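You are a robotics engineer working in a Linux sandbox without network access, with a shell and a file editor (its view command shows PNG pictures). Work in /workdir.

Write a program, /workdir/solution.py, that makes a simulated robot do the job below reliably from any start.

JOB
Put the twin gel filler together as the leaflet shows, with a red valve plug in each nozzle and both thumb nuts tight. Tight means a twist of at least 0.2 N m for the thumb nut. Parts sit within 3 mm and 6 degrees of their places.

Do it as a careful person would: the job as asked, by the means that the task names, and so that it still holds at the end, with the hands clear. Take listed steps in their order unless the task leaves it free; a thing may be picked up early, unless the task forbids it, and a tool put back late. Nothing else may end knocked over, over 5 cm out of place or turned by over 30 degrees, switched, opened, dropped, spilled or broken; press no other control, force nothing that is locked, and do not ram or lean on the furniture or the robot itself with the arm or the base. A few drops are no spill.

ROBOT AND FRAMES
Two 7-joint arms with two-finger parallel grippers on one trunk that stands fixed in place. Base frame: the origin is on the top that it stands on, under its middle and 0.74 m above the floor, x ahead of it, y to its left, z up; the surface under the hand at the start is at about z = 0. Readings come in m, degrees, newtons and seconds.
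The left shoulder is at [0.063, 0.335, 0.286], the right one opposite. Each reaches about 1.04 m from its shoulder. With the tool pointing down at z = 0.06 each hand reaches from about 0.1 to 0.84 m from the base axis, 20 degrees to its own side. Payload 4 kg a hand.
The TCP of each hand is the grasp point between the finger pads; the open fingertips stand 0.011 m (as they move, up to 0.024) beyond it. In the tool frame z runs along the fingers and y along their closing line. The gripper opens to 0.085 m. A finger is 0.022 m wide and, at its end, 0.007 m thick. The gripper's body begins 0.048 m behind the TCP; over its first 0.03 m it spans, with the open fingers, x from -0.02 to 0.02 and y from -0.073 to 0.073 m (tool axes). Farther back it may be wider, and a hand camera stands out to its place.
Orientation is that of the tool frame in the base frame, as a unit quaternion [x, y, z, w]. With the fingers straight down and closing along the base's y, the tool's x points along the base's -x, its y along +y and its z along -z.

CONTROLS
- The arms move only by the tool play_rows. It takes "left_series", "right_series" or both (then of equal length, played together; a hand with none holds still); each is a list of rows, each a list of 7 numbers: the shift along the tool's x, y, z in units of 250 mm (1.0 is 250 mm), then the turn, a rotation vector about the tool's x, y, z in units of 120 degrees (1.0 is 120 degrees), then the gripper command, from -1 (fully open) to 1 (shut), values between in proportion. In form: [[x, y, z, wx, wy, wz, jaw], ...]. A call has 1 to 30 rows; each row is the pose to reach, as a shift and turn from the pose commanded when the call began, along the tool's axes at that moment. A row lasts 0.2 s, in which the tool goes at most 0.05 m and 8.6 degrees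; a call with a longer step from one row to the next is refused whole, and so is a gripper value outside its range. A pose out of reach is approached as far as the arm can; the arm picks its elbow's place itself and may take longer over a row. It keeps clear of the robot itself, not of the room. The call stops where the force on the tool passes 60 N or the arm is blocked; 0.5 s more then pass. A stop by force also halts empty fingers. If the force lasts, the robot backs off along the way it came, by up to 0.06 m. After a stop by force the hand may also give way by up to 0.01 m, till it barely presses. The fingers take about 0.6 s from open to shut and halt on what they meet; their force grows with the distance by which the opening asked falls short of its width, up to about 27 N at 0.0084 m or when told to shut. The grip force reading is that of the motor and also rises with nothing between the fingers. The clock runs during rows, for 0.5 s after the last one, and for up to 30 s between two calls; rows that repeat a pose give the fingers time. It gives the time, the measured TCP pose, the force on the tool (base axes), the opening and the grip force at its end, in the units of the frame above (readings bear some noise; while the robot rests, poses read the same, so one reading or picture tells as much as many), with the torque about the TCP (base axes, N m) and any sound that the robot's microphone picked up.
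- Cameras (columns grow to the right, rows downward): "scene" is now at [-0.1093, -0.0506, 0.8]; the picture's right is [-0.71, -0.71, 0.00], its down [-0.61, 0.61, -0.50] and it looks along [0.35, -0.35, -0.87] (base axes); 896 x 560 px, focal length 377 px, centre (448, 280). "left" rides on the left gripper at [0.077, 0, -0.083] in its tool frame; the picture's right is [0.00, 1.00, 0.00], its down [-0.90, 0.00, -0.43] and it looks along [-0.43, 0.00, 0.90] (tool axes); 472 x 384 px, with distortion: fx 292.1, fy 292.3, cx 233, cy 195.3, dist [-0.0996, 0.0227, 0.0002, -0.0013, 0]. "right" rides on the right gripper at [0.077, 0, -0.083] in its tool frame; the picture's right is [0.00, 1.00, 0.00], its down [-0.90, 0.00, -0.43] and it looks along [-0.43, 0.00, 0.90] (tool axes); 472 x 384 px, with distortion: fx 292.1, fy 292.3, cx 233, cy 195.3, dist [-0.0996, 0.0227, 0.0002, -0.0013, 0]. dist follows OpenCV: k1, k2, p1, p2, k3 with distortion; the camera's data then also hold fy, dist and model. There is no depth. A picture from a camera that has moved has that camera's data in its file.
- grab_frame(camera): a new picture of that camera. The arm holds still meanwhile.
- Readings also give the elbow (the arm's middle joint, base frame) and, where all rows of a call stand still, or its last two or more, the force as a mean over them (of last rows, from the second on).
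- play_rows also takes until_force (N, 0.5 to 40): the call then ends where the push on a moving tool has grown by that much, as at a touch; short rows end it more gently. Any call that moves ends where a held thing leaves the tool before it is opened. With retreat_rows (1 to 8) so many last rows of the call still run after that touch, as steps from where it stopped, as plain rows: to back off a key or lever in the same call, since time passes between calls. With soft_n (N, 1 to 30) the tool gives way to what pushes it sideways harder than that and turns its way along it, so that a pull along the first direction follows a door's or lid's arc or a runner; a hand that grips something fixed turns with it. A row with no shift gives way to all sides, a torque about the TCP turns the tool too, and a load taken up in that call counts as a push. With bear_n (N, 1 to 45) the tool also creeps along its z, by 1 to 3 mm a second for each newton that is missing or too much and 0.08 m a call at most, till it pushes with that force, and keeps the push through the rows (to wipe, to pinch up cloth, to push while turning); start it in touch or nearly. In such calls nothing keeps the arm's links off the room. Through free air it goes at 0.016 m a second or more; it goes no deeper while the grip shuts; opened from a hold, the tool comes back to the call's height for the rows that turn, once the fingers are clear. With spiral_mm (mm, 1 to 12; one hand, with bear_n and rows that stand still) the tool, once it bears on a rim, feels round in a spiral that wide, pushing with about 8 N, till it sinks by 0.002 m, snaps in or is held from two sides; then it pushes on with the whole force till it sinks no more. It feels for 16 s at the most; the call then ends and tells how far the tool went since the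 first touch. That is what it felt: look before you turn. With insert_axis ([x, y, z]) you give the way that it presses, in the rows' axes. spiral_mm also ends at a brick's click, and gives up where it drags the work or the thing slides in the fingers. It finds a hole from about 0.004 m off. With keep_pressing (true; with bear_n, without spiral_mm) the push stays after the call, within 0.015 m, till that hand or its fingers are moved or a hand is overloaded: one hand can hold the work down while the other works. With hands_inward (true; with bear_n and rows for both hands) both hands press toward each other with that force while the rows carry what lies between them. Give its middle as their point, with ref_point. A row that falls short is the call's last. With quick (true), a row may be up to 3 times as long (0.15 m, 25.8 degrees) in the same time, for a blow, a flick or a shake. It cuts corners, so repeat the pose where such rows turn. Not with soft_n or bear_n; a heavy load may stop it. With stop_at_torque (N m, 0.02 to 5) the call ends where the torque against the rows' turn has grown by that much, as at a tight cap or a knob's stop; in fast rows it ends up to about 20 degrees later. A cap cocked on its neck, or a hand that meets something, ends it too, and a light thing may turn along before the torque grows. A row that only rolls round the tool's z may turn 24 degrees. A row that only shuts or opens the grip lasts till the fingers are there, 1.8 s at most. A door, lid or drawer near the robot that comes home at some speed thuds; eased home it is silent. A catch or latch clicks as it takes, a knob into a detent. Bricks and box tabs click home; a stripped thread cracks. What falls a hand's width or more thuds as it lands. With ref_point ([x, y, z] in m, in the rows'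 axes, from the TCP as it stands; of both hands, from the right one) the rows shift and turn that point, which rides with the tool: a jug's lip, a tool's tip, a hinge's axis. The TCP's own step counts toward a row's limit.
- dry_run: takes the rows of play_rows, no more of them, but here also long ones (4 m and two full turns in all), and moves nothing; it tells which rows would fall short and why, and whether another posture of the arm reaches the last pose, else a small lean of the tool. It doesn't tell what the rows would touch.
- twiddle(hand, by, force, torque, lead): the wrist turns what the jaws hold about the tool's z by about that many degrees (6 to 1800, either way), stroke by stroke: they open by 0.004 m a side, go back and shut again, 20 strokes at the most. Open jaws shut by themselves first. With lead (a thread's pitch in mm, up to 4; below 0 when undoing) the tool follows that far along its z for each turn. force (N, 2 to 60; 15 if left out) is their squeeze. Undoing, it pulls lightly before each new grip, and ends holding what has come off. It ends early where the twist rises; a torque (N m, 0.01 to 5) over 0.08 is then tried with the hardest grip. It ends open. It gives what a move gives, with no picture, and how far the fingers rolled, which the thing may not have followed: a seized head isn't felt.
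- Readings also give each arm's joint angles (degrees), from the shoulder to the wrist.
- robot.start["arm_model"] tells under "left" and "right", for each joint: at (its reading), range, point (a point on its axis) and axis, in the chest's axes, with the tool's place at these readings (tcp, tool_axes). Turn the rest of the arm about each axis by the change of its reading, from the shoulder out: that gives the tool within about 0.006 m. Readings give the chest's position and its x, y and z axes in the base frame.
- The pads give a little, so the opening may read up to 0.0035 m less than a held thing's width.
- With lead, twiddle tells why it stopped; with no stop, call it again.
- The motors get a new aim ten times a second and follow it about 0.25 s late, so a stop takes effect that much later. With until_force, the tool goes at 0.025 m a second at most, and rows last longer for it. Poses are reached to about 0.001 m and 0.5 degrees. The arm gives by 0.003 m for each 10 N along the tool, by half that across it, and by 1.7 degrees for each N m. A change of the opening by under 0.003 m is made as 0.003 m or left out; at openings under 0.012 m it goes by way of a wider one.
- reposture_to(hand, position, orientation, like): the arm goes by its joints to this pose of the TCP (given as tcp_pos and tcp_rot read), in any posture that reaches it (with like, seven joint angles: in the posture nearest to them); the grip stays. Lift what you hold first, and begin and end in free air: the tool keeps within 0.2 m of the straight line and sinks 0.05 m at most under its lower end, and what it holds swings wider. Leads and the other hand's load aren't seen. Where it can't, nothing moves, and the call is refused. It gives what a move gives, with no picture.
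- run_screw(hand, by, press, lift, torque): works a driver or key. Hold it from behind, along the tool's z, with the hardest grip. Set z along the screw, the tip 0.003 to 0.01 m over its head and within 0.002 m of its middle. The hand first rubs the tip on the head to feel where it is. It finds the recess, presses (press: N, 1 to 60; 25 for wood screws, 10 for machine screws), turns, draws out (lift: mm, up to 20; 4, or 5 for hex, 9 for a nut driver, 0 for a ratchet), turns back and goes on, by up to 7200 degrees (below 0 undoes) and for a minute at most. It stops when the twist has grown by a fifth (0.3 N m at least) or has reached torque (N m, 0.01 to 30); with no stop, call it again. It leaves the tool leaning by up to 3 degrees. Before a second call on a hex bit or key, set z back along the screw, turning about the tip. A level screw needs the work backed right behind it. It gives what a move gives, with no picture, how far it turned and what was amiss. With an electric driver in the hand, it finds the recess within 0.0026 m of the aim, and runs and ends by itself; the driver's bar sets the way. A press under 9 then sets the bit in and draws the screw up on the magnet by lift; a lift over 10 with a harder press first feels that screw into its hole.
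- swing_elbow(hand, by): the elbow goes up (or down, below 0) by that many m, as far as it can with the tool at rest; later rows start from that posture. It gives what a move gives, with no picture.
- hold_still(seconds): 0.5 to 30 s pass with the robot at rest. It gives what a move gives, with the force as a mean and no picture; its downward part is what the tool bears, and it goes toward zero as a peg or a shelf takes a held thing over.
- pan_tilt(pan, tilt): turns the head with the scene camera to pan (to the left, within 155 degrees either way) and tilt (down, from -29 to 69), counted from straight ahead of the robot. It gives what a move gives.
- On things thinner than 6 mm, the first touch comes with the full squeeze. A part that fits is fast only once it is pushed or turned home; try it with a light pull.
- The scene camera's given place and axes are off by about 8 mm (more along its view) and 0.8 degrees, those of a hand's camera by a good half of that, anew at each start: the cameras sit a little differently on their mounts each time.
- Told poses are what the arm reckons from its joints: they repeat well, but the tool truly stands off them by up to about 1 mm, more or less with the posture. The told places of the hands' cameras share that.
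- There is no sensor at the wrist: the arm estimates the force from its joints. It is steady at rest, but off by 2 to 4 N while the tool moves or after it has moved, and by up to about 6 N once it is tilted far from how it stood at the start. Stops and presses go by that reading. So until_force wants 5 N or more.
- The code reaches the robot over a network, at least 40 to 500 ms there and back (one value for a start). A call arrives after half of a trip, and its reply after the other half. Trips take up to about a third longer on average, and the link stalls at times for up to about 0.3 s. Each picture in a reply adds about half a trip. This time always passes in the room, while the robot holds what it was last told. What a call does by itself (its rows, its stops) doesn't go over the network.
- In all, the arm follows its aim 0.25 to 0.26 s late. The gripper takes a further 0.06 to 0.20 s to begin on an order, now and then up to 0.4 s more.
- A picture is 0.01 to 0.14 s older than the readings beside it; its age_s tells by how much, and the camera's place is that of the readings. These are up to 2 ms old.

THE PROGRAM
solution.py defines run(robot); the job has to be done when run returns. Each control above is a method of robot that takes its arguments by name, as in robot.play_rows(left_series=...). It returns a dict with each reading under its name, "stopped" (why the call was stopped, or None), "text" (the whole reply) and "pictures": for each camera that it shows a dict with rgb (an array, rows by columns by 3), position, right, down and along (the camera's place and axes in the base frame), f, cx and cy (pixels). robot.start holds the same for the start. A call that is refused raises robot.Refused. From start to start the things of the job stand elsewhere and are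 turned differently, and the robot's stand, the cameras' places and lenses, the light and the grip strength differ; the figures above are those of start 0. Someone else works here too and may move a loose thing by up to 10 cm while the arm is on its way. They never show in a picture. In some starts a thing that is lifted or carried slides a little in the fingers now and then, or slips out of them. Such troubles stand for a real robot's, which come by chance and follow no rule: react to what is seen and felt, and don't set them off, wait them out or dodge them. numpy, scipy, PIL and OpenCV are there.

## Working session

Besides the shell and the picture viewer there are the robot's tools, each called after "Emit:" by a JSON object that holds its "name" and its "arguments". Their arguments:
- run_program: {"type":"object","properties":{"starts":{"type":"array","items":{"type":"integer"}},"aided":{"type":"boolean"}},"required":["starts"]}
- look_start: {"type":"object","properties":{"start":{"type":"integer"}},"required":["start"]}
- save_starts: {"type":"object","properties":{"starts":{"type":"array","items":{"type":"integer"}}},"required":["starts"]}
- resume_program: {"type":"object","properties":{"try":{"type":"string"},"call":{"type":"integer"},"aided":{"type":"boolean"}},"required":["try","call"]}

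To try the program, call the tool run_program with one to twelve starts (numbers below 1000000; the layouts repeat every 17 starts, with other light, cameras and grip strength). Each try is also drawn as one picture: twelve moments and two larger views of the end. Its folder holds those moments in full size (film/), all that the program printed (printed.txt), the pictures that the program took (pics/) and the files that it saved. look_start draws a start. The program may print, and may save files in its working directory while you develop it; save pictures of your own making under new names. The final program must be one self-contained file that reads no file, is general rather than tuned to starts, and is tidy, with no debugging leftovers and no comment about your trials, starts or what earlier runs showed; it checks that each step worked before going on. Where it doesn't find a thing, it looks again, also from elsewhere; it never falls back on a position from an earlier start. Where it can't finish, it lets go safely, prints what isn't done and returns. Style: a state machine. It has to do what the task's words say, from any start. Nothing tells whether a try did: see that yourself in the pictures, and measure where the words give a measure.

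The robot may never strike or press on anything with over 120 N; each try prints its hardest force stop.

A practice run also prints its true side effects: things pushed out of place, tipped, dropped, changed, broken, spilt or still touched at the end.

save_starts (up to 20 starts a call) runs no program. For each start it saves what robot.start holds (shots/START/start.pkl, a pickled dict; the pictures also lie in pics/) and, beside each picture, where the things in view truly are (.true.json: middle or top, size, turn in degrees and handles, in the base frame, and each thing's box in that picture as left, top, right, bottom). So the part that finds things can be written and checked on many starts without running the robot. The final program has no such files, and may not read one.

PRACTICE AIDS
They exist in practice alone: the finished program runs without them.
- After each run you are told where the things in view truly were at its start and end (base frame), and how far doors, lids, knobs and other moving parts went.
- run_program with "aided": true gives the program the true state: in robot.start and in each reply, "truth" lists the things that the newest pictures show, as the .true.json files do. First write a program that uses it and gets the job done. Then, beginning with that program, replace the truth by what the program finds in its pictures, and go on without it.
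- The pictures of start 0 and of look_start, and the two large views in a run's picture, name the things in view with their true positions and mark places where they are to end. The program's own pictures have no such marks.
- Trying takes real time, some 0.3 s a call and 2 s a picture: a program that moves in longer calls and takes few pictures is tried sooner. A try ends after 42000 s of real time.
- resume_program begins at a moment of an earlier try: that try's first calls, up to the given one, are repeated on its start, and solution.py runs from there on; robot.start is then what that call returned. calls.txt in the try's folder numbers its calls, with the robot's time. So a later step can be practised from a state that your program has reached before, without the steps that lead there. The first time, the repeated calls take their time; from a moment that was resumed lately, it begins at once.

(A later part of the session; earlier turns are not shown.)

```bash
cd /workdir && sed -n 300,570p src/70_job.py
```

```text
            self.setbacks += 3
            return self.retry("the base wasn't found", self.find_base)
        return self.carry if plan.load else self.choose

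    # ------------------------------------------------------------ states: moving a part

    def choose(self):
        """Decide which part to take and how: straight to its place if a grasp allows it, else to a rest first."""
        plan, step = self.plan, self.step
        parts = sorted((part for part in plan.loose if part.kind == step.kind), key=lambda part: -part.score)
        if not parts:
            self.setbacks += 3
            self.sought = self.base.middle * (1, 1, 0.3)
            return self.retry("none was found", self.search)
        parts = [part for part in parts if norm(part.middle - (self.base.T @ self.seat())[:3, 3]) < 70 and part.T[2, 3] > 15] or parts
        for part in parts:
            if part not in self.inspected and (part.score < 0.45 or tilt(part.T) > 30 or not part.resting):
                plan.loose.remove(part)
                self.sought, self.setbacks = part.middle, self.setbacks + 1
                return self.search if self.setbacks < 14 else self.give_up
        upright = [grasp for grasp in grasps(step.kind) if grasp.lean <= step.lean]
        tasks = [task for part in parts for task in ways_to_take(plan, part, upright)[:8]]
        self.task = best_task(plan, tasks, self.final_place())
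        for part in parts:
            tasks = [] if self.task else ways_to_take(plan, part, grasps(step.kind))
            for place in rests(plan, self.board, part) if tasks else ():
                self.task = self.task or best_task(plan, tasks, place)
        if self.task:
            return self.pick
        self.inspected -= set(parts)
        self.setbacks += 3
        for part in parts:
            part.score = 0
        return self.retry("no grasp reaches it", self.choose)

    def pick(self):
        """Look at the part from above the grasp, take it and lift it."""
        arm, plan, task = self.arm, self.plan, self.task
        part = task.part
        part.T = task.T
        arm.grip(task.opening)
        if not plan.travel(part.T @ task.grasp.T @ shift(z=-HOVER)):
            return self.lost("the hand didn't get to it", part.middle)
        view = arm.look()
        before = part.middle
        refine({part: (3, 3, 0, 0, 0, 3) if part.resting else (3, 3, 0.5, 1.5, 1.5, 3)}, [view], plan.things)
        if looks_right(part, [view], plan.things) < 0.27 or norm(part.middle - before) > 5:
            if norm(before - self.doubted) > 3:
                self.doubted, self.last_views = before, [view]
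                return self.lost("it isn't where it was", before)
            part.T = task.T
        tool = part.T @ task.grasp.T
        reached = arm.move(tool @ shift(z=-18)) and arm.move(tool, until_force=TOUCH + 2)
        if reached or norm((arm.T - tool)[:3, 3]) < 2:
            arm.grip(0)
        if not arm.holds(task.grasp.width) or arm.asked:
            arm.grip(task.opening)
            arm.back_off(HOVER)
            return self.lost("the grasp missed", part.middle)
        self.take_load(part)
        arm.rise(arm.T[2, 3] + 40)
        self.misses = 0
        return self.carry

    def carry(self):
        """Bring the part over its place, and see how it lies in the fingers and where the place is now."""
        arm, plan = self.arm, self.plan
        if not arm.holds(self.task.grasp.width) or not self.choose_pose():
            return self.hold_failed("it can't be put in place as it is held")
        over = self.aim(self.task.place.lead + 25)
        aside = self.step.aside * self.final * self.base.T[:3, 1]
        if not any(arm.holds(self.task.grasp.width) and plan.travel(shift(*side * aside) @ over) for side in (-1, 1)):
            return self.hold_failed("no way leads to its place")
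        view = arm.look()
        swung = self.see_load(view)
        if swung is None:
            return self.hold_failed("it lies askew in the fingers")
        if not self.see_place(view, 2):
            return self.retry("the filler isn't where it was", self.find_base)
        return self.retry("it has swung in the fingers", self.carry) if swung > 5 else self.line_up

    def line_up(self):
        """Hold the part just over its place, and correct by one more picture."""
        arm, lead = self.arm, self.task.place.lead
        if not arm.move(self.aim(lead + 7), 100):
            return self.hold_failed("the way down is blocked")
        view = arm.look()
        swung = self.see_load(view)
        if swung is None:
            return self.hold_failed("it lies askew in the fingers")
        if swung > 5:
            return self.back_out("it has swung in the fingers")
        self.see_place(view, 0.7)
        return self.insert if arm.move(self.aim(lead + 4)) else self.back_out("the way down is blocked")

    def insert(self):
        """Lower the part into its place; after a miss, feel for the opening."""
        arm, step, lead = self.arm, self.step, self.task.place.lead
        entered = (step.entered if self.final else 4) + 0.5 * min(self.misses, 2)
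        if self.final and step.aside and lead > 20 and arm.lower(self.gap() - lead + 12, TOUCH):
            swung = self.see_load(arm.look())
            if swung is None or swung > 3:
                return self.back_out("it caught on a post")
        arm.lower(self.gap() + 5, TOUCH)
        if self.gap() > entered and self.misses % 2:
            arm.bear(TOUCH + 2, spiral=4)
            arm.lower(self.gap() + 5, TOUCH)
        if self.gap() > entered or not arm.holds(self.task.grasp.width):
            return self.back_out(f"it stopped {self.gap():.0f} mm short")
        return self.push if self.final and step.push and self.gap() > 1.5 else self.release

    def push(self):
        """Push a part that sits tight further in."""
        arm, step = self.arm, self.step
        if step.kind == "plug":
            arm.bear(step.push, spiral=4)
            if self.gap() < 4:
                arm.move(shift(*np.clip((self.base.T @ shift(step.x) - arm.T @ self.plan.load.T)[:2, 3], -2, 2)) @ arm.T)
                self.see_place(arm.look(), 2)
        else:
            arm.lower(self.gap() + 1 + 0.3 * step.push, step.push)
        return self.release if self.gap() < step.lead - 4 else self.back_out("it didn't go in")

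    def back_out(self, reason):
        self.misses += 1
        self.arm.rise(self.aim(self.task.place.lead + 20)[2, 3])
        if self.arm.opening < 1.2 or self.misses > 3:
            return self.hold_failed(reason)
        return self.retry(reason, self.carry)

    def release(self):
        """Let go, back off, and see that the part stays as it was put."""
        arm, plan = self.arm, self.plan
        part = Body(plan.load.kind, shift(z=max(self.gap(), 0) * (self.final and self.step.entered > 4)) @ self.goal())
        put = part.T
        arm.grip(self.task.grasp.loose)
        plan.load = None
        arm.back_off(45)
        view = arm.look()
        refine({part: (1.5, 1.5, 0, 1, 1, 1)}, [view], plan.things)
        stays = edge_match(part, [view], plan.things) > 0.28 and norm((part.T - put)[:3, 3]) < 3.5
        part.T = shift(*(part.middle - apply(put, part.shape.middle))[:2]) @ put
        if not stays:
            arm.rise(CLEAR)
            return self.lost("it didn't stay as it was put", part.middle)
        if self.final:
            plan.filler.append(part)
            return {"nut": self.run_down, "clamp plate": self.gauge}.get(part.kind, self.press if self.step.push else self.advance)
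        part.resting, part.score, part.margin = True, 1, 1.5
        plan.loose.append(part)
        self.inspected.add(part)
        arm.rise(150)
        return self.retry("set down for a better grasp", self.choose)

    def set_aside(self):
        """Put down what the fingers hold, however it lies in them, and look for it there."""
        self.put_down()
        return self.lost("put down to be taken anew", self.arm.T[:3, 3])

    def put_down(self):
        arm, plan = self.arm, self.plan
        held = arm.T @ plan.load.T
        low = apply(held, plan.load.shape.hull)[:, 2].min()
        for spot in free_spots(plan, self.board, held[:3, 3]):
            way = apply(self.board.T, spot) + 30 * UP - (*apply(held, plan.load.shape.middle)[:2], low)
            if plan.travel(shift(*way) @ held @ inv(plan.load.T)):
                break
        arm.lower(arm.T[2, 3], TOUCH)
        arm.grip(max(arm.opening + 10, 14))
        plan.load = None
        arm.back_off(HOVER)

    # ------------------------------------------------------------ states: making fast

    def unfit(self, reason):
        """Count the last part as loose again."""
        self.task.part = self.plan.filler.pop()
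        self.task.part.resting, self.task.part.score = True, 1
        self.plan.loose.append(self.task.part)
        self.inspected.add(self.task.part)
        self.arm.rise(CLEAR)
        return self.retry(reason, self.choose)

    def press(self):
        """Feel with the fingertips that the part is home, and press it there if it isn't."""
        for force in (0, 45, 45):
            height = self.feel(self.plan.filler[-1], 0, force)
            if height is not None and abs(height) < 2:
                return self.advance
        return self.unfit("it didn't go home")

    def gauge(self):
        """Feel that the clamp plate lies on the barrels; the nuts are measured against that height."""
        self.clamp_top = self.feel(self.plan.filler[-1], 14)
        if self.clamp_top is None or abs(self.clamp_top) > 2.5:
            return self.unfit("it doesn't lie on the barrels")
        return self.advance

    def reach_nut(self, nut, twist):
        """Put the open fingers about the nut, with the wrist turned by so much; true if they came there."""
        grasp = next(grasp for grasp in grasps("nut") if not grasp.lean)
        tools = np.array([nut.T @ turn(z=yaw) @ grasp.T for yaw in range(0, 360, 5)])
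        tool = tools[np.abs(self.arm.posture(tools)[3] - twist).argmin()]
        self.arm.grip(grasp.loose)
        return (self.plan.travel(shift(z=35) @ tool) and self.arm.move(shift(z=18) @ tool)
                and self.arm.move(tool, until_force=TOUCH + 2))

    def run_down(self):
        """Screw the nut down till it nearly touches: tightened alone, it would lever the clamp plate up."""
        arm, nut = self.arm, self.plan.filler[-1]
        height = self.feel(nut, 14)
        if height is None or height > self.step.entered:
            return self.unfit("it doesn't sit on the thread")
        way = height - self.clamp_top - 0.4
        if way < 0.5:
            return self.tighten if self.step.x > 0 else self.advance
        count = int(np.ceil(way / PITCH * 360 / 290))
        stroke = way / PITCH * 360 / count
        if self.reach_nut(nut, stroke / 2 - 15):
            for k in range(count):
                if not (arm.roll(0, stroke, way / count, stop_at_torque=0.5) and arm.roll(36, -stroke * (k < count - 1))):
                    break
        arm.grip(36)
        arm.back_off(35)
        self.setbacks += 2
        return self.run_down if self.setbacks < 14 else self.retry("it doesn't screw down", self.give_up)

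    def tighten(self):
        """Turn the nuts by turns as hard as the fingers can; from the second round on, try each against the twist."""
        arm, tight = self.arm, 0
        for visit, nut in enumerate((self.plan.filler[-1], self.plan.filler[-2]) * 4):
            reached = self.reach_nut(nut, 135)
            if reached:
                arm.roll(0, 270, stop_at_torque=0.7)
                arm.roll(36, arm.twist - 30)
            if reached and visit > 1:
                arm.call("twiddle", by=45, force=30, torque=TIGHT)
            tight = tight + 1 if "torque asked" in (arm.reply["stopped"] or "") else 0
            arm.grip(36)
            arm.back_off(35)
            if tight == 2:
                return self.advance
        return self.retry("the nuts don't get tight", self.give_up)

    def advance(self):
        print(f"{self.step.kind}: in place")
        self.done, self.setbacks = self.done + 1, 0
        self.arm.rise(CLEAR)
        return self.choose if self.done < len(STEPS) else self.finish

    # ------------------------------------------------------------ states: ending

    def finish(self):
        self.arm.rise(CLEAR + 80)
        print("The filler is put together.")

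    def give_up(self):
        """Let go safely, and take the hand out of the way."""
        if self.plan and self.plan.load:
            self.put_down()
        if self.plan:
            self.arm.rise(CLEAR + 80)


def run(robot):
    Job(robot).run()
```

```bash
cd /workdir && cat src/30_vision.py src/40_finding.py
```

```text
# ---------------------------------------------------------------- pictures

class Camera:
    """What is learnt about a camera: how it truly sits on its mount, and how it shows the board's grey."""

    def __init__(self):
        self.mount = np.eye(4)
        self.grey = None


class View:
    """A picture with the camera that took it, and the fingers that stood in its way."""

    def __init__(self, picture, camera):
        self.camera = camera
        self.image = cv2.GaussianBlur(picture["rgb"].astype(np.float32), (0, 0), 0.7)
        self.size = np.array(self.image.shape[1::-1])
        self.focus = np.array([picture["f"], picture.get("fy", picture["f"])])
        self.centre = np.array([picture["cx"], picture["cy"]])
        self.lens = np.array(picture.get("dist", np.zeros(5)), float)
        axes = np.column_stack([picture["right"], picture["down"], picture["along"]])
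        self.told = pose(1000 * np.asarray(picture["position"]), Rotation.from_matrix(axes).as_matrix())
        self.fingers = None
        self.maps = {}                    # pictures made from this one

    @property
    def T(self):
        return self.told @ self.camera.mount

    @property
    def eye(self):
        return self.T[:3, 3]

    @property
    def hues(self):
        """Logarithms of red to green, green to blue and brightness, all zero on the camera's grey."""
        if "hues" not in self.maps:
            grey = self.camera.grey
            if grey is None:
                dull = np.ptp(self.image, axis=2) < 0.25 * self.image.max(2)
                grey = np.median(self.image[dull], axis=0)
            r, g, b = np.log((cv2.GaussianBlur(self.image, (0, 0), 0.8) + 6) / (grey + 6)).transpose(2, 0, 1)
            self.maps["hues"] = np.dstack([r - g, g - b, (r + g + b) / 3]).astype(np.float32)
        return self.maps["hues"]

    def project(self, points):
        T = self.T
        local = (points - T[:3, 3]) @ T[:3, :3]
        xy = local[..., :2] / np.maximum(local[..., 2:], 1)
        xy /= np.maximum(norm(xy, axis=-1, keepdims=True) / 1.7, 1)
        x, y, r2 = xy[..., 0], xy[..., 1], dot(xy, xy)
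        k1, k2, p1, p2, k3 = self.lens
        k = 1 + r2 * (k1 + r2 * (k2 + r2 * k3))
        bent = [x * k + 2 * p1 * x * y + p2 * (r2 + 2 * x * x), y * k + p1 * (r2 + 2 * y * y) + 2 * p2 * x * y]
        return np.stack(bent, -1) * self.focus + self.centre

    def on_plane(self, pixels, height):
        """Where the pixels' rays meet the level plane at that height."""
        K = np.array([[self.focus[0], 0, self.centre[0]], [0, self.focus[1], self.centre[1]], [0, 0, 1]])
        xy = cv2.undistortPoints(np.asarray(pixels, float).reshape(-1, 1, 2), K, self.lens)[:, 0]
        rays = np.column_stack([xy, np.ones(len(xy))]) @ self.T[:3, :3].T
        return self.eye + rays * ((height - self.eye[2]) / np.minimum(rays[:, 2], -1e-3))[:, None]

    def inside(self, pixels, border=4):
        return ((pixels > border) & (pixels < self.size - 1 - border)).all(-1)

    def sees(self, points, bodies=()):
        """Which points are in the picture and hidden neither by the fingers nor by the bodies."""
        eye = self.eye
        seen = self.inside(self.project(points))
        if not seen.any():
            return seen
        middle = points[seen].mean(0)
        reach = norm(points[seen] - middle, axis=1).max()
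        sight = eye - middle
        for body in [*bodies, *([self.fingers] if self.fingers else [])]:
            offset = body.middle - middle
            if norm(offset - sight * np.clip(offset @ sight / (sight @ sight), 0, 1)) < reach + body.shape.radius:
                seen[seen] = ~body.hides(points[seen], eye, 1.5 if body is self.fingers else -0.4)
        return seen


def sample(image, pixels):
    """The picture's values at any array of pixels."""
    flat = np.zeros((pixels[..., 0].size // 1000 + 1, 1000, 2), np.float32)
    flat.reshape(-1)[:pixels.size] = pixels.ravel()
    values = cv2.remap(image, flat, None, cv2.INTER_LINEAR, borderMode=cv2.BORDER_REPLICATE)
    return values.reshape(-1, *image.shape[2:])[:pixels[..., 0].size].reshape(pixels.shape[:-1] + image.shape[2:])


def visible_edges(view, body, others):
    """The body's edge points in sight, their pixels and the edges' normals in the picture."""
    points, tangents = body.shape.outline(apply(inv(body.T), view.eye))
    points, tangents = apply(body.T, points), tangents @ body.T[:3, :3].T
    seen = view.sees(points, {body, *others})
    points, tangents = points[seen], tangents[seen]
    pixels = view.project(points)
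    along = unit(view.project(points + 0.1 * tangents) - pixels)
    return points, pixels, np.column_stack([-along[:, 1], along[:, 0]])


def nearest_edges(image, pixels, normals, spread, contrast):
    """Along each normal, the offset of the likeliest edge within about spread pixels, and its weight."""
    step = max(0.5, spread / 4)
    offsets = np.arange(-12, 13) * step
    across = pixels[:, None] + offsets[:, None] * normals[:, None]
    aside = normals[:, None, ::-1] * (-1, 1)
    profile = sum(sample(image, across + k * aside) for k in (-1, 0, 1)).reshape(len(pixels), len(offsets), -1) / 3
    slope = norm(profile[:, 2:] - profile[:, :-2], axis=2) / (2 * min(step, 1.5))
    before, here, after = slope[:, :-2], slope[:, 1:-1], slope[:, 2:]
    offsets = offsets[2:-2]
    peaks = here * ((here >= before) & (here > after))
    best = np.arange(len(pixels)), (np.sqrt(peaks) * np.exp(-0.5 * (offsets / spread) ** 2)).argmax(1)
    bend = np.minimum(before[best] - 2 * here[best] + after[best], -1e-6)
    offset = offsets[best[1]] + step * np.clip(0.5 * (before[best] - after[best]) / bend, -1, 1)
    return offset, peaks[best] ** 2 / (peaks[best] ** 2 + contrast ** 2)


def edge_equations(view, body, others, spread, image):
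    """Per edge point: the point, its pixel's motion across the edge per mm, its offset and its weight."""
    points, pixels, normals = visible_edges(view, body, others)
    if not len(points):
        return None
    motion = np.column_stack([dot(view.project(points + 0.1 * e) - pixels, normals) * 10 for e in np.eye(3)])
    return (points, motion, *nearest_edges(image(view), pixels, normals, spread, body.shape.contrast))


def twist_columns(points, motion, frame):
    """The pixels' motion for a shift (mm) and a turn (degrees) of the points in that frame."""
    axes = frame[:3, :3]
    return np.hstack([motion @ axes, np.radians(np.cross(points - frame[:3, 3], motion) @ axes)])


def refine(slack, views, others=(), spreads=(3, 2, 1.5, 1.2), axes=np.eye(3), camera=None,
           image=lambda view: view.image):
    """Move bodies till their edges lie on those in the views.

    slack maps each body, or tuple of bodies that move as one, to how far it may be off, as three shifts
    and three turns along the given axes.
    With a camera, its place on its mount is fitted too.
    """
    groups = [key if isinstance(key, tuple) else (key,) for key in slack]
    members = [(k, body) for k, group in enumerate(groups) for body in group]
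    others = [*others, *itertools.chain(*groups)]
    prior = np.concatenate([*slack.values()] + ([(8, 8, 8, 1, 1, 1)] if camera else []))
    stiffness = 1 / np.maximum(prior, 1e-4) ** 2
    moved = np.zeros(len(prior))
    for spread in spreads:
        frames = [pose(group[0].middle, axes) for group in groups]
        rows = []
        for view, (k, body) in itertools.product(views, members):
            found = edge_equations(view, body, others, spread, image)
            if found:
                points, motion, offset, weight = found
                columns = np.zeros((len(points), len(prior)))
                columns[:, 6 * k:6 * k + 6] = twist_columns(points, motion, frames[k])
                if camera:
                    columns[:, -6:] = -twist_columns(points, motion, view.T)
                rows.append((columns, offset, weight))
        if not rows:
            return
        columns, offset, weight = (np.concatenate(part) for part in zip(*rows))
        step = np.zeros(len(prior))
        for scale in np.array([1.5, 1, 0.7, 0.5, 0.4, 0.4]) * spread:
            weighted = columns.T * (weight / (1 + ((offset - columns @ step) / scale) ** 2) / spread ** 2)
            step = np.linalg.solve(weighted @ columns + np.diag(stiffness), weighted @ offset - stiffness * moved)
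        moved += step
        for k, body in members:
            twist = step[6 * k:6 * k + 6]
            body.T = frames[k] @ shift(*twist[:3]) @ turn(*twist[3:]) @ inv(frames[k]) @ body.T
        if camera:
            camera.mount = camera.mount @ shift(*step[-6:-3]) @ turn(*step[-3:])


def edge_match(body, views, others=()):
    """The share of the body's visible edges that the views show, 0 to 1."""
    hits = []
    for view in views:
        _, pixels, normals = visible_edges(view, body, others)
        if len(pixels):
            offset, weight = nearest_edges(view.image, pixels, normals, 1.2, body.shape.contrast)
            hits.append(weight * np.exp(-0.5 * (offset / 0.8) ** 2))
    return np.concatenate(hits).mean() if hits else 0.0


# ---------------------------------------------------------------- finding things

SILVER = [((0.022, 0.14), (-0.1, 0.1), (-0.3, 1)), ((-0.15, 0.15), (-0.15, 0.15), (0.35, 2))]
COLOURS = {       # ranges of a view's three hues
    "wood": [((0.12, 0.45), (0.22, 0.8), (-0.9, 0.5))],
    "board": [((-0.25, 0.12), (-0.15, 0.16), (-0.6, 0.6))],
    "leaflet": [((0.02, 0.16), (-0.05, 0.16), (-0.35, 1))],
    "base": SILVER,
    "pan": [((0.4, 0.85), (-0.1, 0.17), (-0.8, 0.8)), ((0.12, 0.6), (-0.15, 0.09), (0.1, 1))],
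    "nozzle plate": SILVER,
    "nozzle": SILVER,
    "plug": [((0.7, 1.6), (-0.1, 0.38), (-1.6, 0.6))],
    "barrel": [((-0.22, -0.035), (-0.16, 0.06), (-0.8, 0.1)), ((-0.05, 0.17), (0.05, 0.23), (-0.7, -0.08)),
               ((-0.1, -0.005), (0, 0.1), (-0.7, -0.15))],
    "piston": [((-0.1, 0.25), (-0.15, 0.17), (-3, -0.6))],
    "clamp plate": [((-3, -0.45), (-0.5, 0.3), (-2, 1))],
    "nut": [((-0.1, 0.55), (0.52, 2), (-2, 1)), ((-0.15, 0.12), (0.14, 0.6), (0.15, 1))],
    "bar": [((0.29, 0.55), (0.12, 0.36), (-1.4, -0.1))],
}
RESTS = {         # the tilts at which a part can lie on a level top
    "nozzle": (0, 180, 55, 90, 123), "plug": (0, 180, 90, 70), "barrel": (0, 90),
    "piston": (0, 100), "nut": (0, 90), "bar": (0, 90),
}
ROUND = {"nozzle", "plug", "barrel", "piston", "nut"}


def band(values, low, high, soft):
    return np.clip(np.minimum(values - low, high - values) / (2 * soft) + 0.5, 0, 1)


def colour(view, name):
    """For each pixel, how well it has the colour of that thing, 0 to 1."""
    if name not in view.maps:
        view.maps[name] = np.maximum.reduce([
            np.minimum.reduce([band(view.hues[..., k], *limits[k], soft) for k, soft in enumerate((0.02, 0.02, 0.05))])
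            for limits in COLOURS[name]]).astype(np.float32)
    return view.maps[name]


def silhouette(view, bodies):
    """A mask of the pixels that the bodies' coloured solids cover."""
    mask = np.zeros(view.image.shape[:2], np.uint8)
    for body in bodies:
        for corners in body.shape.painted:
            corners = apply(body.T, corners)
            if ((corners - view.eye) @ view.T[:3, 2]).max() > 20:
                cv2.fillConvexPoly(mask, cv2.convexHull(np.round(view.project(corners)).astype(np.int32)), 1)
    return mask


def gather(views, points, picture):
    """The sum of a picture's values at the points over the views, and in how many each lies in the open."""
    total = count = np.zeros(points.shape[:-1])
    for view in views:
        pixels = view.project(points)
        if "open" not in view.maps:
            fingers = cv2.dilate(silhouette(view, [view.fingers] if view.fingers else []), np.ones((7, 7)))
            view.maps["open"] = 1 - fingers.astype(np.float32)
        seen = view.inside(pixels) * sample(view.maps["open"], pixels)
        total, count = total + seen * sample(picture(view), pixels), count + seen
    return total, count


def share(views, points, picture, doubt=0.3):
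    """The mean of a picture's values over each row of points; the fewer are seen, the lower."""
    total, count = gather(views, points, picture)
    return total.sum(-1) / (count.sum(-1) + doubt * points.shape[-2])


def board_pattern(yaw, cell):
    """Weights for wood, grey and teal in a picture of the board from above."""
    steps = np.arange(-440, 441, cell)
    x, y, _ = apply(turn(z=-yaw), np.dstack([*np.meshgrid(steps, steps), np.zeros((len(steps),) * 2)])).transpose(2, 0, 1)
    outside = np.maximum(np.abs(x) - BOARD_HALF[0], np.abs(y) - BOARD_HALF[1])
    rim, around = band(outside, -40, 0, cell / 2), band(outside, 0, 30, cell / 2)
    cx, cy, _ = BOARD_PLACES["clamp plate"]
    plate = band(x, cx - 105, cx + 105, cell / 2) * band(y, cy - 35, cy + 35, cell / 2)
    return [(w / total.sum() / 3).astype(np.float32)
            for w, total in ((around - rim * around.sum() / rim.sum(), around), (rim, rim), (plate, plate))]


def find_board(views, cell=8.0):
    """The board's rough pose in views that cover it, or None."""
    steps = np.arange(-1300, 1301, cell)
    ground = np.dstack([*np.meshgrid(steps, steps), np.full((len(steps),) * 2, BOARD_TOP)])
    layers = [share(views, ground[:, :, None], partial(colour, name=name), 1e-3).astype(np.float32)
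              for name in ("wood", "board", "clamp plate")]

    def best_at(yaw):
        score = sum(cv2.filter2D(layer, -1, weights) for layer, weights in zip(layers, board_pattern(yaw, cell)))
        row, column = np.unravel_index(score.argmax(), score.shape)
        return score.max(), steps[column], steps[row], yaw

    yaw = max(map(best_at, range(0, 360, 6)))[3]
    score, x, y, yaw = max(map(best_at, range(yaw - 4, yaw + 5)))
    return shift(x, y) @ turn(z=yaw) if score > 0.4 else None


def calibrate(views, board):
    """Fit the board, what stands in its marked places, and the camera's mount and colours to the views."""
    camera = views[0].camera
    closer = find_board(views)
    board.T = board.T if closer is None else closer
    level = (20, 20, 0, 0, 0, 2)
    group = Body("board", board.T, Shape().block(*BOARD_HALF, 0, BOARD_TOP).frame(*BOARD_HALF, BOARD_TOP))
    refine({group: level}, views, spreads=(16, 12, 8, 6, 4, 3), camera=camera, image=lambda view: 300 * view.hues[..., :2])
    board.T = group.T
    ground = apply(board.T, [(x, y, BOARD_TOP) for x in range(-340, 341, 20) for y in range(-140, 141, 20)])
    camera.grey = np.median(np.vstack([sample(view.image, view.project(ground[view.sees(ground)])[None])[0]
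                                       for view in views if view.sees(ground).any()]), axis=0)
    for view in views:
        view.maps.clear()
    placed = [Body(kind, board.T @ shift(*place)) for kind, place in BOARD_PLACES.items()]
    refine({body: level for body in (board, *placed)}, views, spreads=(5, 4, 3, 2, 2, 1.5, 1.2, 1.2), camera=camera)
    return placed


def find_leaflet(views, board):
    """The leaflet that stands behind the board, or None."""
    half = LEAFLET_HALF[0]
    rim = [(x, 6 - LEAFLET_HALF[1], 0) for x in np.linspace(5 - half, half - 5, 15)]
    rim += [(side * (half - 5), y, 0) for side in (-1, 1) for y in range(-130, 0, 25)]
    beside = [(x, -12, 0) for x in np.linspace(-half, half, 15)]
    beside += apply(LEAFLET_FACE, [(side * (half + 14), y, 0) for side in (-1, 1) for y in range(-140, -40, 20)]).tolist()
    feet = board.T @ np.array([shift(x, y) @ turn(z=yaw) for x in range(-200, 201, 12)
                               for y in range(170, 400, 9) for yaw in range(-30, 31, 3)])
    score = sum(share(views, spread_over(feet, points), partial(colour, name=name))
                for points, name in ((apply(LEAFLET_FACE, rim), "leaflet"), (beside, "wood")))
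    leaflet = Body("leaflet", feet[score.argmax()] @ LEAFLET_FACE, margin=3)
    refine({leaflet: (15, 15, 0, 0, 0, 3)}, views, spreads=(8, 6, 4, 3, 2, 1.5))
    return leaflet if edge_match(leaflet, views) > 0.5 else None


def find_filler(views, filler, others):
    """Move the base and what it carries to where the views show them; true if they do."""
    base = filler[0]
    rim, beside = (Shape().frame(100 + out, 55 + out, z).points[::4] for out, z in ((-6, 12), (12, 0)))
    steps = range(-120, 121, 8)
    poses = base.T @ np.array([shift(x, y) @ turn(z=yaw) for x in steps for y in steps for yaw in range(-30, 31, 6)])
    score = sum(sign * share(views, spread_over(poses, points), partial(colour, name=name))
                for sign, points, name in ((1, rim, "base"), (-1, beside, "base"), (0.5, beside, "board")))
    move = poses[score.argmax()] @ inv(base.T)
    copies = tuple(Body(body.kind, move @ body.T) for body in filler)
    refine({copies: (10, 10, 0, 0, 0, 5)}, views, others, spreads=(8, 6, 4, 3, 2, 1.5, 1.2))
    if edge_match(copies[0], views, [*copies, *others]) < 0.45:
        return False
    for body, copy in zip(filler, copies):
        body.T = copy.T
    return True


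def busy(view):
    """For each pixel, whether there are edges about it, 0 to 1."""
    if "busy" not in view.maps:
        slope = norm(np.dstack([cv2.Sobel(view.image, -1, *way) for way in ((1, 0), (0, 1))]), axis=2) / 8
        view.maps["busy"] = cv2.GaussianBlur(slope ** 2 / (slope ** 2 + 25), (0, 0), 2.5)
    return view.maps["busy"]


def sightings(kind, views, known):
    """Points in space at which the views agree on a patch of the part's colour."""
    shape = SHAPES[kind]
    size = np.sort(np.ptp(shape.core, axis=0))
    heights = np.arange(3.0, 200, 3)
    alike = [body for body in known if body.kind == "leaflet" or COLOURS.get(body.kind) is COLOURS[kind]]
    patches = {view: cv2.morphologyEx(cv2.GaussianBlur(colour(view, kind), (0, 0), 1.5), cv2.MORPH_CLOSE, np.ones((5, 5)))
               * (1 - cv2.dilate(silhouette(view, [*alike, view.fingers]), np.ones((5, 5)))) for view in views}
    ball = np.vstack([np.eye(3), -np.eye(3)]) * size[0] / 3
    found = []
    for view, patch in patches.items():
        mask = cv2.morphologyEx((patch > 0.5).astype(np.uint8), cv2.MORPH_OPEN, np.ones((5, 5)))
        _, _, stats, middles = cv2.connectedComponentsWithStats(mask)
        for area, middle in zip(stats[1:, 4], middles[1:]):
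            ray = view.on_plane(np.tile(middle, (len(heights), 1)), heights)
            expected = size[1] * size[2] * (view.focus[0] / norm(ray - view.eye, axis=1)) ** 2
            score = share(views, ray[:, None] + ball, patches.get) - np.abs(heights - shape.core[:, 2].mean() - 4) / 900
            score[(area < 0.2 * expected) | (area > 3 * expected) | (ray[:, 2] > view.eye[2] - 60)] = 0
            found.append((score.max(), ray[score.argmax()]))
    points = []
    for score, point in sorted(found, key=lambda item: -item[0]):
        if score > 0.35 and all(norm(point - other) > 0.5 * size[1] for other in points):
            points.append(point)
    return points


def looks_right(body, views, known):
    """How well the body's edges and colour agree with the views, 0 to 1."""
    core = apply(body.T, body.shape.core)
    inside, around = [], []
    for view in views:
        seen = view.sees(core, set(known) - {body})
        inside += list(sample(colour(view, body.kind), view.project(core[seen])))
        if seen.mean() > 0.5:
            mask = silhouette(view, [body])
            rim = cv2.dilate(mask, np.ones((15, 15))) > cv2.dilate(mask, np.ones((7, 7)))
            around.append(colour(view, body.kind)[rim].mean())
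    coloured = np.sum(inside) / (len(inside) + 0.2 * len(core)) - max(min(around, default=0.5) - 0.2, 0)
    faint = 1.35 if body.kind == "barrel" else 1
    return edge_match(body, views, known) * (0.3 + 0.7 * coloured) * faint


def tops_under(point, known):
    """The level tops about the point and not above it, as (base frame to its body's, solid, height)."""
    tops = []
    for body in known:
        back = inv(body.T)
        for solid in body.shape.solids if tilt(body.T) < 3 else ():
            height = body.T[2, 3] + solid[2] + solid[5]
            if height < point[2] + 6 and (np.abs(apply(back, point) - solid[:3]) - solid[3:6])[:2].max() < 110:
                tops.append((back, solid, height))
    return tops


def settled(poses, shape, tops):
    """The poses, each raised or lowered till the shape lies on the tops."""
    points = spread_over(poses, shape.hull)
    level = np.zeros(points.shape[:2])
    for back, solid, height in tops:
        offset = np.abs(apply(back, points) - solid[:3])[..., :2] / solid[3:5]
        level[(norm(offset, axis=2) if solid[6] else offset.max(2)) < 1 - (level >= height)] = height
    poses = poses.copy()
    poses[:, 2, 3] += (level - points[..., 2]).max(1)
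    return poses


def fit_part(kind, point, views, known):
    """The part seen about the point, in the pose that agrees best with the views."""
    shape, tops = SHAPES[kind], tops_under(point, known)
    middle = shape.core.mean(0)
    views = [view for view in views if view.inside(view.project(point), -20)]
    patches = {view: cv2.GaussianBlur(colour(view, kind), (0, 0), 2) for view in views}
    chance = np.random.default_rng(0)

    def rated(poses):
        poses = settled(np.array(poses), shape, tops)
        score = share(views, spread_over(poses, shape.core), patches.get)
        if kind in ROUND and len(shape.stem):
            score += 0.5 * (share(views, spread_over(poses, shape.stem), busy) - 0.5)
        return score, poses

    def guesses(lying, wobble, count=1):
        scores, ring = rated([shift(*point) @ turn(z=yaw) @ turn(x=lying) @ shift(*-middle) for yaw in range(0, 360, 8)])
        peaks = scores * (scores >= np.roll(scores, 1)) * (scores >= np.roll(scores, -1))
        for T in ring[np.argsort(-peaks)[:count]]:
            for scale in (1, 0.6, 0.35, 0.2):
                steps = chance.normal(size=(80, 6)) * (8, 8, 0, wobble, wobble, 8) * scale * (np.arange(80) > 0)[:, None]
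                about = shift(*apply(T, middle))
                score, poses = rated([about @ shift(*step[:3]) @ turn(*step[3:]) @ inv(about) @ T for step in steps])
                T = poses[score.argmax()]
            yield Body(kind, T, resting=not wobble, score=score.max())

    def fitted(body, settle=True):
        for spreads in ((4, 3, 2), (2, 1.5, 1.2)):
            body.T = settled(body.T[None], shape, tops)[0] if settle else body.T
            refine({body: (6, 6, 0.5, 0, 0, 8) if body.resting else (6, 6, 1, 12, 12, 12)}, views, known, spreads)
        afloat = abs(settled(body.T[None], shape, tops)[0, 2, 3] - body.T[2, 3])
        seen = sum(view.sees(apply(body.T, shape.core), known).mean() for view in views)
        body.score = looks_right(body, views, known) * min(seen / 1.5, 1) - 0.02 * max(afloat - 1.5, 0)
        return body

    def best(bodies):
        return max(bodies, key=lambda body: body.score + 0.06 * body.resting)

    upright = fitted(*guesses(0, 0))
    part = best([upright, fitted(Body(kind, upright.T)), fitted(*guesses(15, 8))])
    if part.score < 0.68 and kind in RESTS:
        lying = [body for angle in RESTS[kind][1:] for body in guesses(angle, 0, 3 if kind == "piston" else 1)]
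        lying += guesses(70, 10, kind in ROUND)
        for body in sorted(lying, key=lambda body: -body.score)[:4]:
            part = best([part, fitted(body), fitted(Body(kind, body.T))])
    sight = np.mean([view.eye for view in views], axis=0) - part.middle
    rivals = [Body(kind, shift(*up * sight / sight[2]) @ part.T, resting=part.resting) for up in (-BOARD_TOP, BOARD_TOP)]
    if kind in ("nozzle", "plug", "piston"):
        widest = shift(z=shape.solids[shape.solids[:, 3].argmax(), 2])
        rivals.append(Body(kind, part.T @ widest @ turn(x=180) @ inv(widest)))
    part = best([part, *(fitted(rival, settle=False) for rival in rivals)])
    if part.resting:
        part.T = settled(part.T[None], shape, tops)[0]
    part.margin = 2.5
    return part


def find_parts(kind, count, views, known):
    """Up to that many parts of a kind, other than the known things."""
    parts = []
    for point in sightings(kind, views, known)[:count + 5]:
        if all(norm(point - part.middle) > 20 for part in parts if part.score > 0.5):
            parts.append(fit_part(kind, point, views, known))
    found = []
    for part in sorted(parts, key=lambda part: -part.score):
        apart = all(norm(part.middle - other.middle) > 14 for other in found)
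        if part.score > 0.26 and apart and clearance(part.T, part.shape.balls, [*known, *found])[0] > -8:
            found.append(part)
    return found[:count]


def fit_held(part, view):
    """A part in the fingers as the view shows it: it may have slid or swung between the pads."""
    tool = view.fingers.T
    pads = tool @ shift(z=15)

    def fitted(x, z, swung):
        body = Body(part.kind, pads @ shift(x, 0, z) @ turn(y=swung) @ inv(pads) @ part.T)
        refine({body: (1.5, 0.7, 1, 1, 3, 0.7)}, [view], axes=tool[:3, :3])
        body.score = edge_match(body, [view])
        return body.score - 0.025 * abs(x) - 0.012 * abs(z) - 0.005 * abs(swung), body

    starts = itertools.product((0, -4, 4), (0, -4, 4, 8), (0, -8, 8, -16, 16, -25, 25))
    return max(itertools.starmap(fitted, starts), key=lambda fit: fit[0])[1]


def pixels_apart(body, T, view):
    """How far the body's edges move in the view if it goes to that pose."""
    points, pixels, normals = visible_edges(view, body, ())
    moved = dot(view.project(apply(T @ inv(body.T), points)) - pixels, normals)
    return np.sqrt(np.mean(moved ** 2)) if len(points) else np.inf
```

```bash
cd /workdir/dev && cat tr.py h_spy.py ed.py p1.py p2.py p5.py p6.py plantest.py
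```

```text
from t import *
import lib, time
np.set_printoptions(precision=1,suppress=True,linewidth=220)
exec(open('/workdir/dev/h_spy.py').read().split('STATES =')[0],lib.__dict__)
from lib import thaw,records
NAMES = {'drip pan': 'pan', 'valve plug': 'plug', 'push bar': 'bar', 'thumb nut': 'nut','filler base':'base'}
class Replay:
    class Refused(Exception): pass
    def __init__(s,R,n): s.start=R[0]['start']; s.q=[r for r in R if 'call' in r and r['n']>n]
    def __getattr__(s,k):
        def call(**a):
            r=s.q.pop(0); assert r['call']==k,(r['call'],k,r['n']); return r['reply']
        return call
_c={}
def trace(run):
    if run not in _c: _c[run]=list(records(glob.glob(f'/workdir/runs/{run}/trace.pkl')[0]))
    return _c[run]
def job_at(run,n,state=None):
    R=trace(run); r=[r for r in R if 'state' in r and r['n']<=n and state in (None,r['state'])][-1]
    return thaw(r['job'],Replay(R,r['n'])),r['state']
def view_at(run,n,j=None):
    R=trace(run); j=j or job_at(run,n)[0]; r=[r for r in R if r.get('call')=='grab_frame' and r['n']==n][0]
    w=[q for q in R if 'reply' in q and q['n']<n and q['call']!='grab_frame'][-1]['reply'][j.arm.side+'_gripper_width']*1000
    v=View(r['reply']['pictures'][j.arm.side],j.arm.camera); v.fingers=Body('fingers',v.told@inv(TOLD_MOUNT),finger_shape(w)); v.truth=r['reply'].get('truth'); return v
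def show(run,a=0,b=9999,kinds=()):
    R=trace(run); j=None
    for r in R[1:]:
        if 'state' in r:
            j=thaw(r['job'],Replay(R,0))
            if a<=r['n']<=b:
                x=''
                if r['state']=='pick': x=f"lean {j.task.grasp.lean} at {j.task.part.middle} tilt {tilt(j.task.part.T):.0f} final {j.final}"
                if j.plan and j.plan.load: L=j.task.grasp.T@j.plan.load.T; x=f'load off {L[:3,3]} {rotation_vector(L)}'
                print(f"== {r['n']} {r['state']} {j.step.kind if j.done<14 else ''} {x}")
        elif a<=r['n']<=b and 'reply' in r:
            o=r['reply']; s=j.arm.side if j.arm else 'right'; Bi=inv(j.base.T) if j.plan and j.plan.filler else np.eye(4)
            if r['call']=='grab_frame':
                T=[t for t in o.get('truth') or [] if NAMES.get(t['name'],t['name']) in (*kinds,j.step.kind if j.done<14 else '')]
                tcp=apply(Bi,(View(o['pictures'][s],Camera()).told@inv(TOLD_MOUNT))[:3,3]) if s in o['pictures'] else ''
                print(f"  {r['n']} look {tcp}",*[f"{t['name'][-6:]}{apply(Bi,1000*np.array(t['centre']))}t{t['tilt']}" for t in T])
            else:
                ar={k:(round(v,1) if isinstance(v,float) else v) for k,v in r['args'].items() if 'series' not in k and k not in('hand','insert_axis')}
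                print(f"  {r['n']} {o['time']} {r['call'][:4]} {ar or ''} {apply(Bi,1000*np.array(o[s+'_tcp_pos']))} w{1000*o[s+'_gripper_width']:.1f} F{np.array(o[s+'_contact_force'])@Bi[:3,:3].T} {(o['stopped'] or '')[:45]} {o.get('sound') or ''}")
        elif 'refused' in r: print(r['n'],'REFUSED',r['refused'])
def states(run):
    R=trace(run); last=None
    for r in R:
        if 'state' in r:
            j=thaw(r['job'],Replay(R,0))
            if j.done!=last: last=j.done; print('\n',j.step.kind if j.done<14 else 'end',end=': ')
            print(r['n'],r['state'],end=', ')
    print()
if __name__=='__main__':
    if len(sys.argv)==2: states(sys.argv[1])
    else: show(sys.argv[1],int(sys.argv[2]),int(sys.argv[3]),sys.argv[4:])
import pickle, io, json, time, types, traceback
class _P(pickle.Pickler):
    def persistent_id(s, o):
        if isinstance(o, Spy): return ('robot',)
        if o is TABLE: return ('g', 'TABLE')
        if o is UNSEEN: return ('g', 'UNSEEN')
        if isinstance(o, Shape):
            for k, v in SHAPES.items():
                if v is o: return ('shape', k)
        if isinstance(o, type) and globals().get(o.__name__) is o and o.__module__ == Job.__module__: return ('g', o.__name__)
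class _U(pickle.Unpickler):
    def persistent_load(s, p):
        return s.robot if p[0] == 'robot' else SHAPES[p[1]] if p[0] == 'shape' else globals()[p[1]]
def freeze(job):
    f = io.BytesIO(); _P(f).dump(job); return f.getvalue()
def thaw(blob, robot):
    u = _U(io.BytesIO(blob)); u.robot = robot; job = u.load()
    for k, v in Job(robot).__dict__.items(): job.__dict__.setdefault(k, v)
    return job
def records(path):
    with open(path, 'rb') as f:
        while True:
            try: yield pickle.load(f)
            except EOFError: return
class Spy:
    def __init__(s, robot):
        s.robot = robot; s.start = robot.start; s.n = 0; s.f = open('trace.pkl', 'wb'); s.Refused = robot.Refused
    def put(s, **r): pickle.dump(r, s.f); s.f.flush()
    def __getattr__(s, k):
        fn = getattr(s.robot, k)
        def call(**a):
            s.n += 1
            try: o = fn(**a)
            except s.Refused as e:
                s.put(n=s.n, call=k, args=a, refused=str(e)); raise
            s.put(n=s.n, call=k, args=a, reply={q: v for q, v in o.items() if q != 'pictures' or k == 'grab_frame'}, cpu=time.process_time(), wall=time.time()); return o
        return call
STATES = [k for k, v in vars(Job).items() if k in "find_bench survey search find_base choose pick carry line_up insert push release set_aside press gauge run_down tighten advance finish give_up check inspect".split()]
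def _traced(name, fn):
    def state(self):
        if isinstance(self.robot, Spy) and self.robot.f: self.robot.put(n=self.robot.n, state=name, job=freeze(self))
        return fn(self)
    state.__name__ = name
    return state
for _k in STATES: setattr(Job, _k, _traced(_k, getattr(Job, _k)))
def run(robot):
    spy = Spy(robot)
    if robot.start['time'] > 0:
        want = json.load(open('/workdir/dev/resume.json'))
        for name, n in want:
            R = list(records(f'/workdir/runs/{name}/trace.pkl'))
            if any(r.get('call') and r['n'] == n and abs(r.get('reply', {}).get('time', -9) - robot.start['time']) < 0.06 for r in R) or len(want) == 1: break
        spy.start = R[0]['start']; spy.put(n=0, start=spy.start); spy.n = n
        for r in R[1:]:
            if r['n'] <= n and 'call' in r: spy.put(**r)
        r = [r for r in R if r['n'] == n and 'state' in r][0]
        job = thaw(r['job'], spy); job.find_bench = getattr(job, r['state'])
        first = job.find_bench
        def begin():
            del job.find_bench
            return first()
        job.find_bench = begin
    else:
        spy.put(n=0, start=robot.start); job = Job(spy)
    try: job.run()
    except Exception: traceback.print_exc(limit=-3)
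    spy.put(n=spy.n, state='end', job=freeze(job))
import re
def sub(f,a,b,cnt=1):
    p='/workdir/src/'+f; s=open(p).read(); assert s.count(a)>=1,(f,a[:60]); assert cnt!=1 or s.count(a)==1,('many',a[:60]); open(p,'w').write(s.replace(a,b))
def func(f,name,new):
    """replace def name (method or function) wholly"""
    p='/workdir/src/'+f; L=open(p).read().split('\n'); i=[k for k,l in enumerate(L) if re.match(r'\s*def '+name+r'\(',l)]; assert len(i)==1,(name,i); i=i[0]
    ind=len(L[i])-len(L[i].lstrip()); k=i+1
    while k<len(L) and (not L[k].strip() or len(L[k])-len(L[k].lstrip())>ind): k+=1
    while not L[k-1].strip(): k-=1
    if not new:
        while k<len(L) and not L[k].strip() and not L[i-1].strip() and i>0: i-=1
    L[i:k]=new.strip('\n').split('\n') if new else []; open(p,'w').write('\n'.join(L))
from tr import *
ims=[]
for run,n in eval(sys.argv[1]):
    j,s=job_at(run,n,'pick'); R=trace(run)
    m=[r['n'] for r in R if r.get('call')=='grab_frame' and r['n']>n][0]
    v=view_at(run,m,j); part=j.task.part; part.T=j.task.T; before=part.middle
    ims.append(draw(v,[part],2,j.plan.things,470))
    refine({part: (3, 3, 0, 0, 0, 3) if part.resting else (3, 3, 0.5, 1.5, 1.5, 3)}, [v], j.plan.things)
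    ims.append(draw(v,[part],2,j.plan.things,470))
    print(run,n,part.kind,part.resting,'score',round(part.score,2),'tilt',tilt(part.T).round(),'lean',j.task.grasp.lean,'looks',looks_right(part,[v],j.plan.things),'edge',edge_match(part,[v],j.plan.things),before,part.middle,[(t['centre'],t['tilt']) for t in v.truth if part.kind in t['name'] and norm(1000*np.array(t['centre'])-before)<120])
save('/tmp/a.png',ims,4)
from tr import *
import lib
run,n,ms,kind=eval(sys.argv[1])
j,s=job_at(run,n); V=[view_at(run,m,j) for m in ms]
known=j.plan.things
t=time.time()
pts=sightings(kind,V,known); print(pts)
log=[]; lr=lib.looks_right
def spy(b,v,k):
    x=lr(b,v,k); log.append((x,edge_match(b,v,k),b.resting,tilt(b.T),b.middle,b.T.copy())); return x
lib.looks_right=spy
P=find_parts(kind,1,V,known); print(time.time()-t)
for l in log: print(f'{l[0]:.2f} {l[1]:.2f}',l[2],round(l[3]),l[4])
print([(t['centre'],t['tilt']) for t in V[0].truth if kind in t['name']])
save('/tmp/a.png',[draw(v,P,3,known,450) for v in V]+[cv2.resize(colour(v,kind)*255,(450,366)) for v in V],len(V))
from tr import *
def calls(run,a,b):
    R=trace(run); j,_=job_at(run,max(a,3)); s=j.arm.side
    for r in R:
        if a<=r['n']<=b and 'state' in r: print('==',r['n'],r['state'])
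        if 'reply' in r and a<=r['n']<=b and r['call']!='grab_frame':
            o=r['reply']; T=pose(1000*np.array(o[s+'_tcp_pos']),Rotation.from_quat(o[s+'_tcp_rot']).as_matrix())
            print(r['n'],o['time'],len(r['args'].get(s+'_series',[])),T[:3,3],round(yaw_and_lean(T)[0]),round(angle_between(T[:3,2],-UP)),o[s+'_joint angles'],np.array(j.arm.posture(T)).ravel(),j.arm.ease(T),o['stopped'] or '', *[l[60:230] for l in o['text'].split('\n') if 'short' in l])
if __name__=='__main__': calls(sys.argv[1],int(sys.argv[2]),int(sys.argv[3]))
from tr import *
import collections
out=collections.defaultdict(list)
for p in sorted(glob.glob('/workdir/runs/02[04]_start*')):
    run=p.split('/')[-1]; R=trace(run); S=[r for r in R if 'state' in r]
    for a,b in zip(S,S[1:]):
        if b['state']=='release':
            j=thaw(b['job'],Replay(R,b['n']))
            if not j.final: continue
            k=j.step.kind; out[k].append(round(j.gap(),1))
            if k=='pan':
                m=[r['n'] for r in R if r.get('call')=='grab_frame' and r['n']>b['n']][0]; v=view_at(run,m,j)
                res=[]
                for z,ax,ay in ((0,0,0),(2,4,0),(2,-4,0),(2,0,2),(2,0,-2),(4,0,0)):
                    part=Body('pan',j.goal()@shift(z=z)@turn(ax,ay)); refine({part:(1.5,1.5,1,2,1,1)},[v],j.plan.things,axes=j.base.T[:3,:3]); res.append((edge_match(part,[v],j.plan.things),part))
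                e,part=max(res,key=lambda x:x[0]); O=inv(j.goal())@part.T
                t=[t for t in v.truth if 'pan' in t['name']][0]
                print(run,'gap',round(j.gap(),1),np.array([r[0] for r in res])*100,O[:3,3],rotation_vector(O),t['tilt'],t['centre'][2])
    _c=None
    import tr; tr._c.clear()
for k,v in out.items(): print(k,sorted(map(float,v)))
from stock import *
def go(j,T,tag):
    t0=time.time(); r=j.plan.route(T,22) or j.plan.route(T,8)
    j.arm.T=T
    return '' if r and time.time()-t0<2 else f' [{tag} {"NO ROUTE" if not r else ""} {time.time()-t0:.0f}s]'
for p in surveys()[int(sys.argv[1])::2]:
    j,V=cached(p); j.inspected=set(j.plan.loose); n=int(p[-13:-11]); out=[]; j.retry=lambda r,s:s
    while j.done<len(STEPS):
        t0=time.time(); j.task=None; s=j.choose(); t=j.task; dt=time.time()-t0
        if not t:
            part=[b for b in j.plan.loose if b.kind==j.step.kind][0]
            out.append(f'{j.step.kind}: NO TASK tilt {tilt(part.T):.0f}'); j.plan.loose.remove(part); j.plan.filler.append(Body(j.step.kind,j.base.T@j.seat())); j.done+=1; j.inspected=set(j.plan.loose); continue
        part=t.part; tl=tilt(part.T); part.T=t.T; j.arm.opening=t.opening; tool=part.T@t.grasp.T
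        m=go(j,tool@shift(z=-HOVER),'hover'); j.arm.T=shift(z=40)@tool; j.arm.opening=t.grasp.width
        j.plan.loose.remove(part); j.plan.load=Body(part.kind,inv(t.grasp.T))
        if not j.choose_pose(): m+=' NO POSE'
        m+=go(j,shift(*-j.step.aside*j.final*j.base.T[:3,1])@j.aim(t.place.lead+25),'over')
        j.arm.T=j.aim(0)@shift(z=-45); b=Body(part.kind,j.goal()); j.plan.load=None; j.arm.opening=t.grasp.loose
        if m or not j.final or t.grasp.lean>0 or t.score<20 or dt>5: out.append(f'{part.kind}(tilt {tl:.0f}) lean {t.grasp.lean} w {t.grasp.width} sc {t.score:.0f} {"" if j.final else "RELAY tilt %.0f"%tilt(b.T)} {dt:.0f}s{m}')
        if j.final:
            j.plan.filler.append(b)
            if j.step.push or b.kind in('nut','clamp plate'):
                if j.tool_over(shift(*apply(b.T,(0,0,b.shape.height))),0 if j.step.push else 14,b) is None: out.append(f'{b.kind} NO FEEL')
            j.done+=1; j.arm.T=shift(z=max(0,CLEAR-j.arm.T[2,3]))@j.arm.T
        else:
            b.resting,b.score,b.margin=True,1,1.5; j.plan.loose.append(b); j.inspected.add(b); j.arm.T=shift(z=max(0,150-j.arm.T[2,3]))@j.arm.T
            if len(out)>14: break
    print(n%17,' | '.join(out),flush=True)
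```

```bash
cd /workdir && for s in 13 5 15 10 7; do echo "== $s"; cat runs/024_start$s/printed.txt | grep -v "in place" | head -30; done; ls runs/024_start13
```

```text
== 13
nozzle plate: it stopped 5 mm short
plug: it stopped 8 mm short
plug: set down for a better grasp
piston: set down for a better grasp
piston: it has swung in the fingers
piston: it didn't stay as it was put
bar: it slipped out of the fingers
bar: no grasp reaches it
bar: no grasp reaches it
bar: no grasp reaches it
Not done: bar
== 5
barrel: it stopped 10 mm short
barrel: it has swung in the fingers
barrel: it stopped 7 mm short
barrel: it has swung in the fingers
barrel: it has swung in the fingers
barrel: put down to be taken anew
piston: set down for a better grasp
clamp plate: it slipped out of the fingers
nut: it slipped out of the fingers
nut: set down for a better grasp
nut: it slipped out of the fingers
The filler is put together.
== 15
nozzle: the grasp missed
nozzle: set down for a better grasp
nozzle: the grasp missed
nozzle: set down for a better grasp
barrel: the hand didn't get to it
barrel: the hand didn't get to it
barrel: the hand didn't get to it
barrel: the hand didn't get to it
barrel: the hand didn't get to it
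barrel: the hand didn't get to it
barrel: the hand didn't get to it
barrel: the hand didn't get to it
barrel: the hand didn't get to it
barrel: the hand didn't get to it
barrel: the hand didn't get to it
barrel: the hand didn't get to it
barrel: the hand didn't get to it
barrel: the hand didn't get to it
Not done: barrel, piston, piston, clamp plate, nut, nut, bar
== 10
nozzle plate: put down to be taken anew
plug: set down for a better grasp
nut: it has swung in the fingers
nut: it has swung in the fingers
nut: set down for a better grasp
nut: set down for a better grasp
The filler is put together.
== 7
pan: it stopped 5 mm short
piston: none was found
piston: set down for a better grasp
piston: it has swung in the fingers
piston: put down to be taken anew
nut: the grasp missed
The filler is put together.
calls.txt
film
film.png
pics
printed.txt
solution.py
trace.pkl
```

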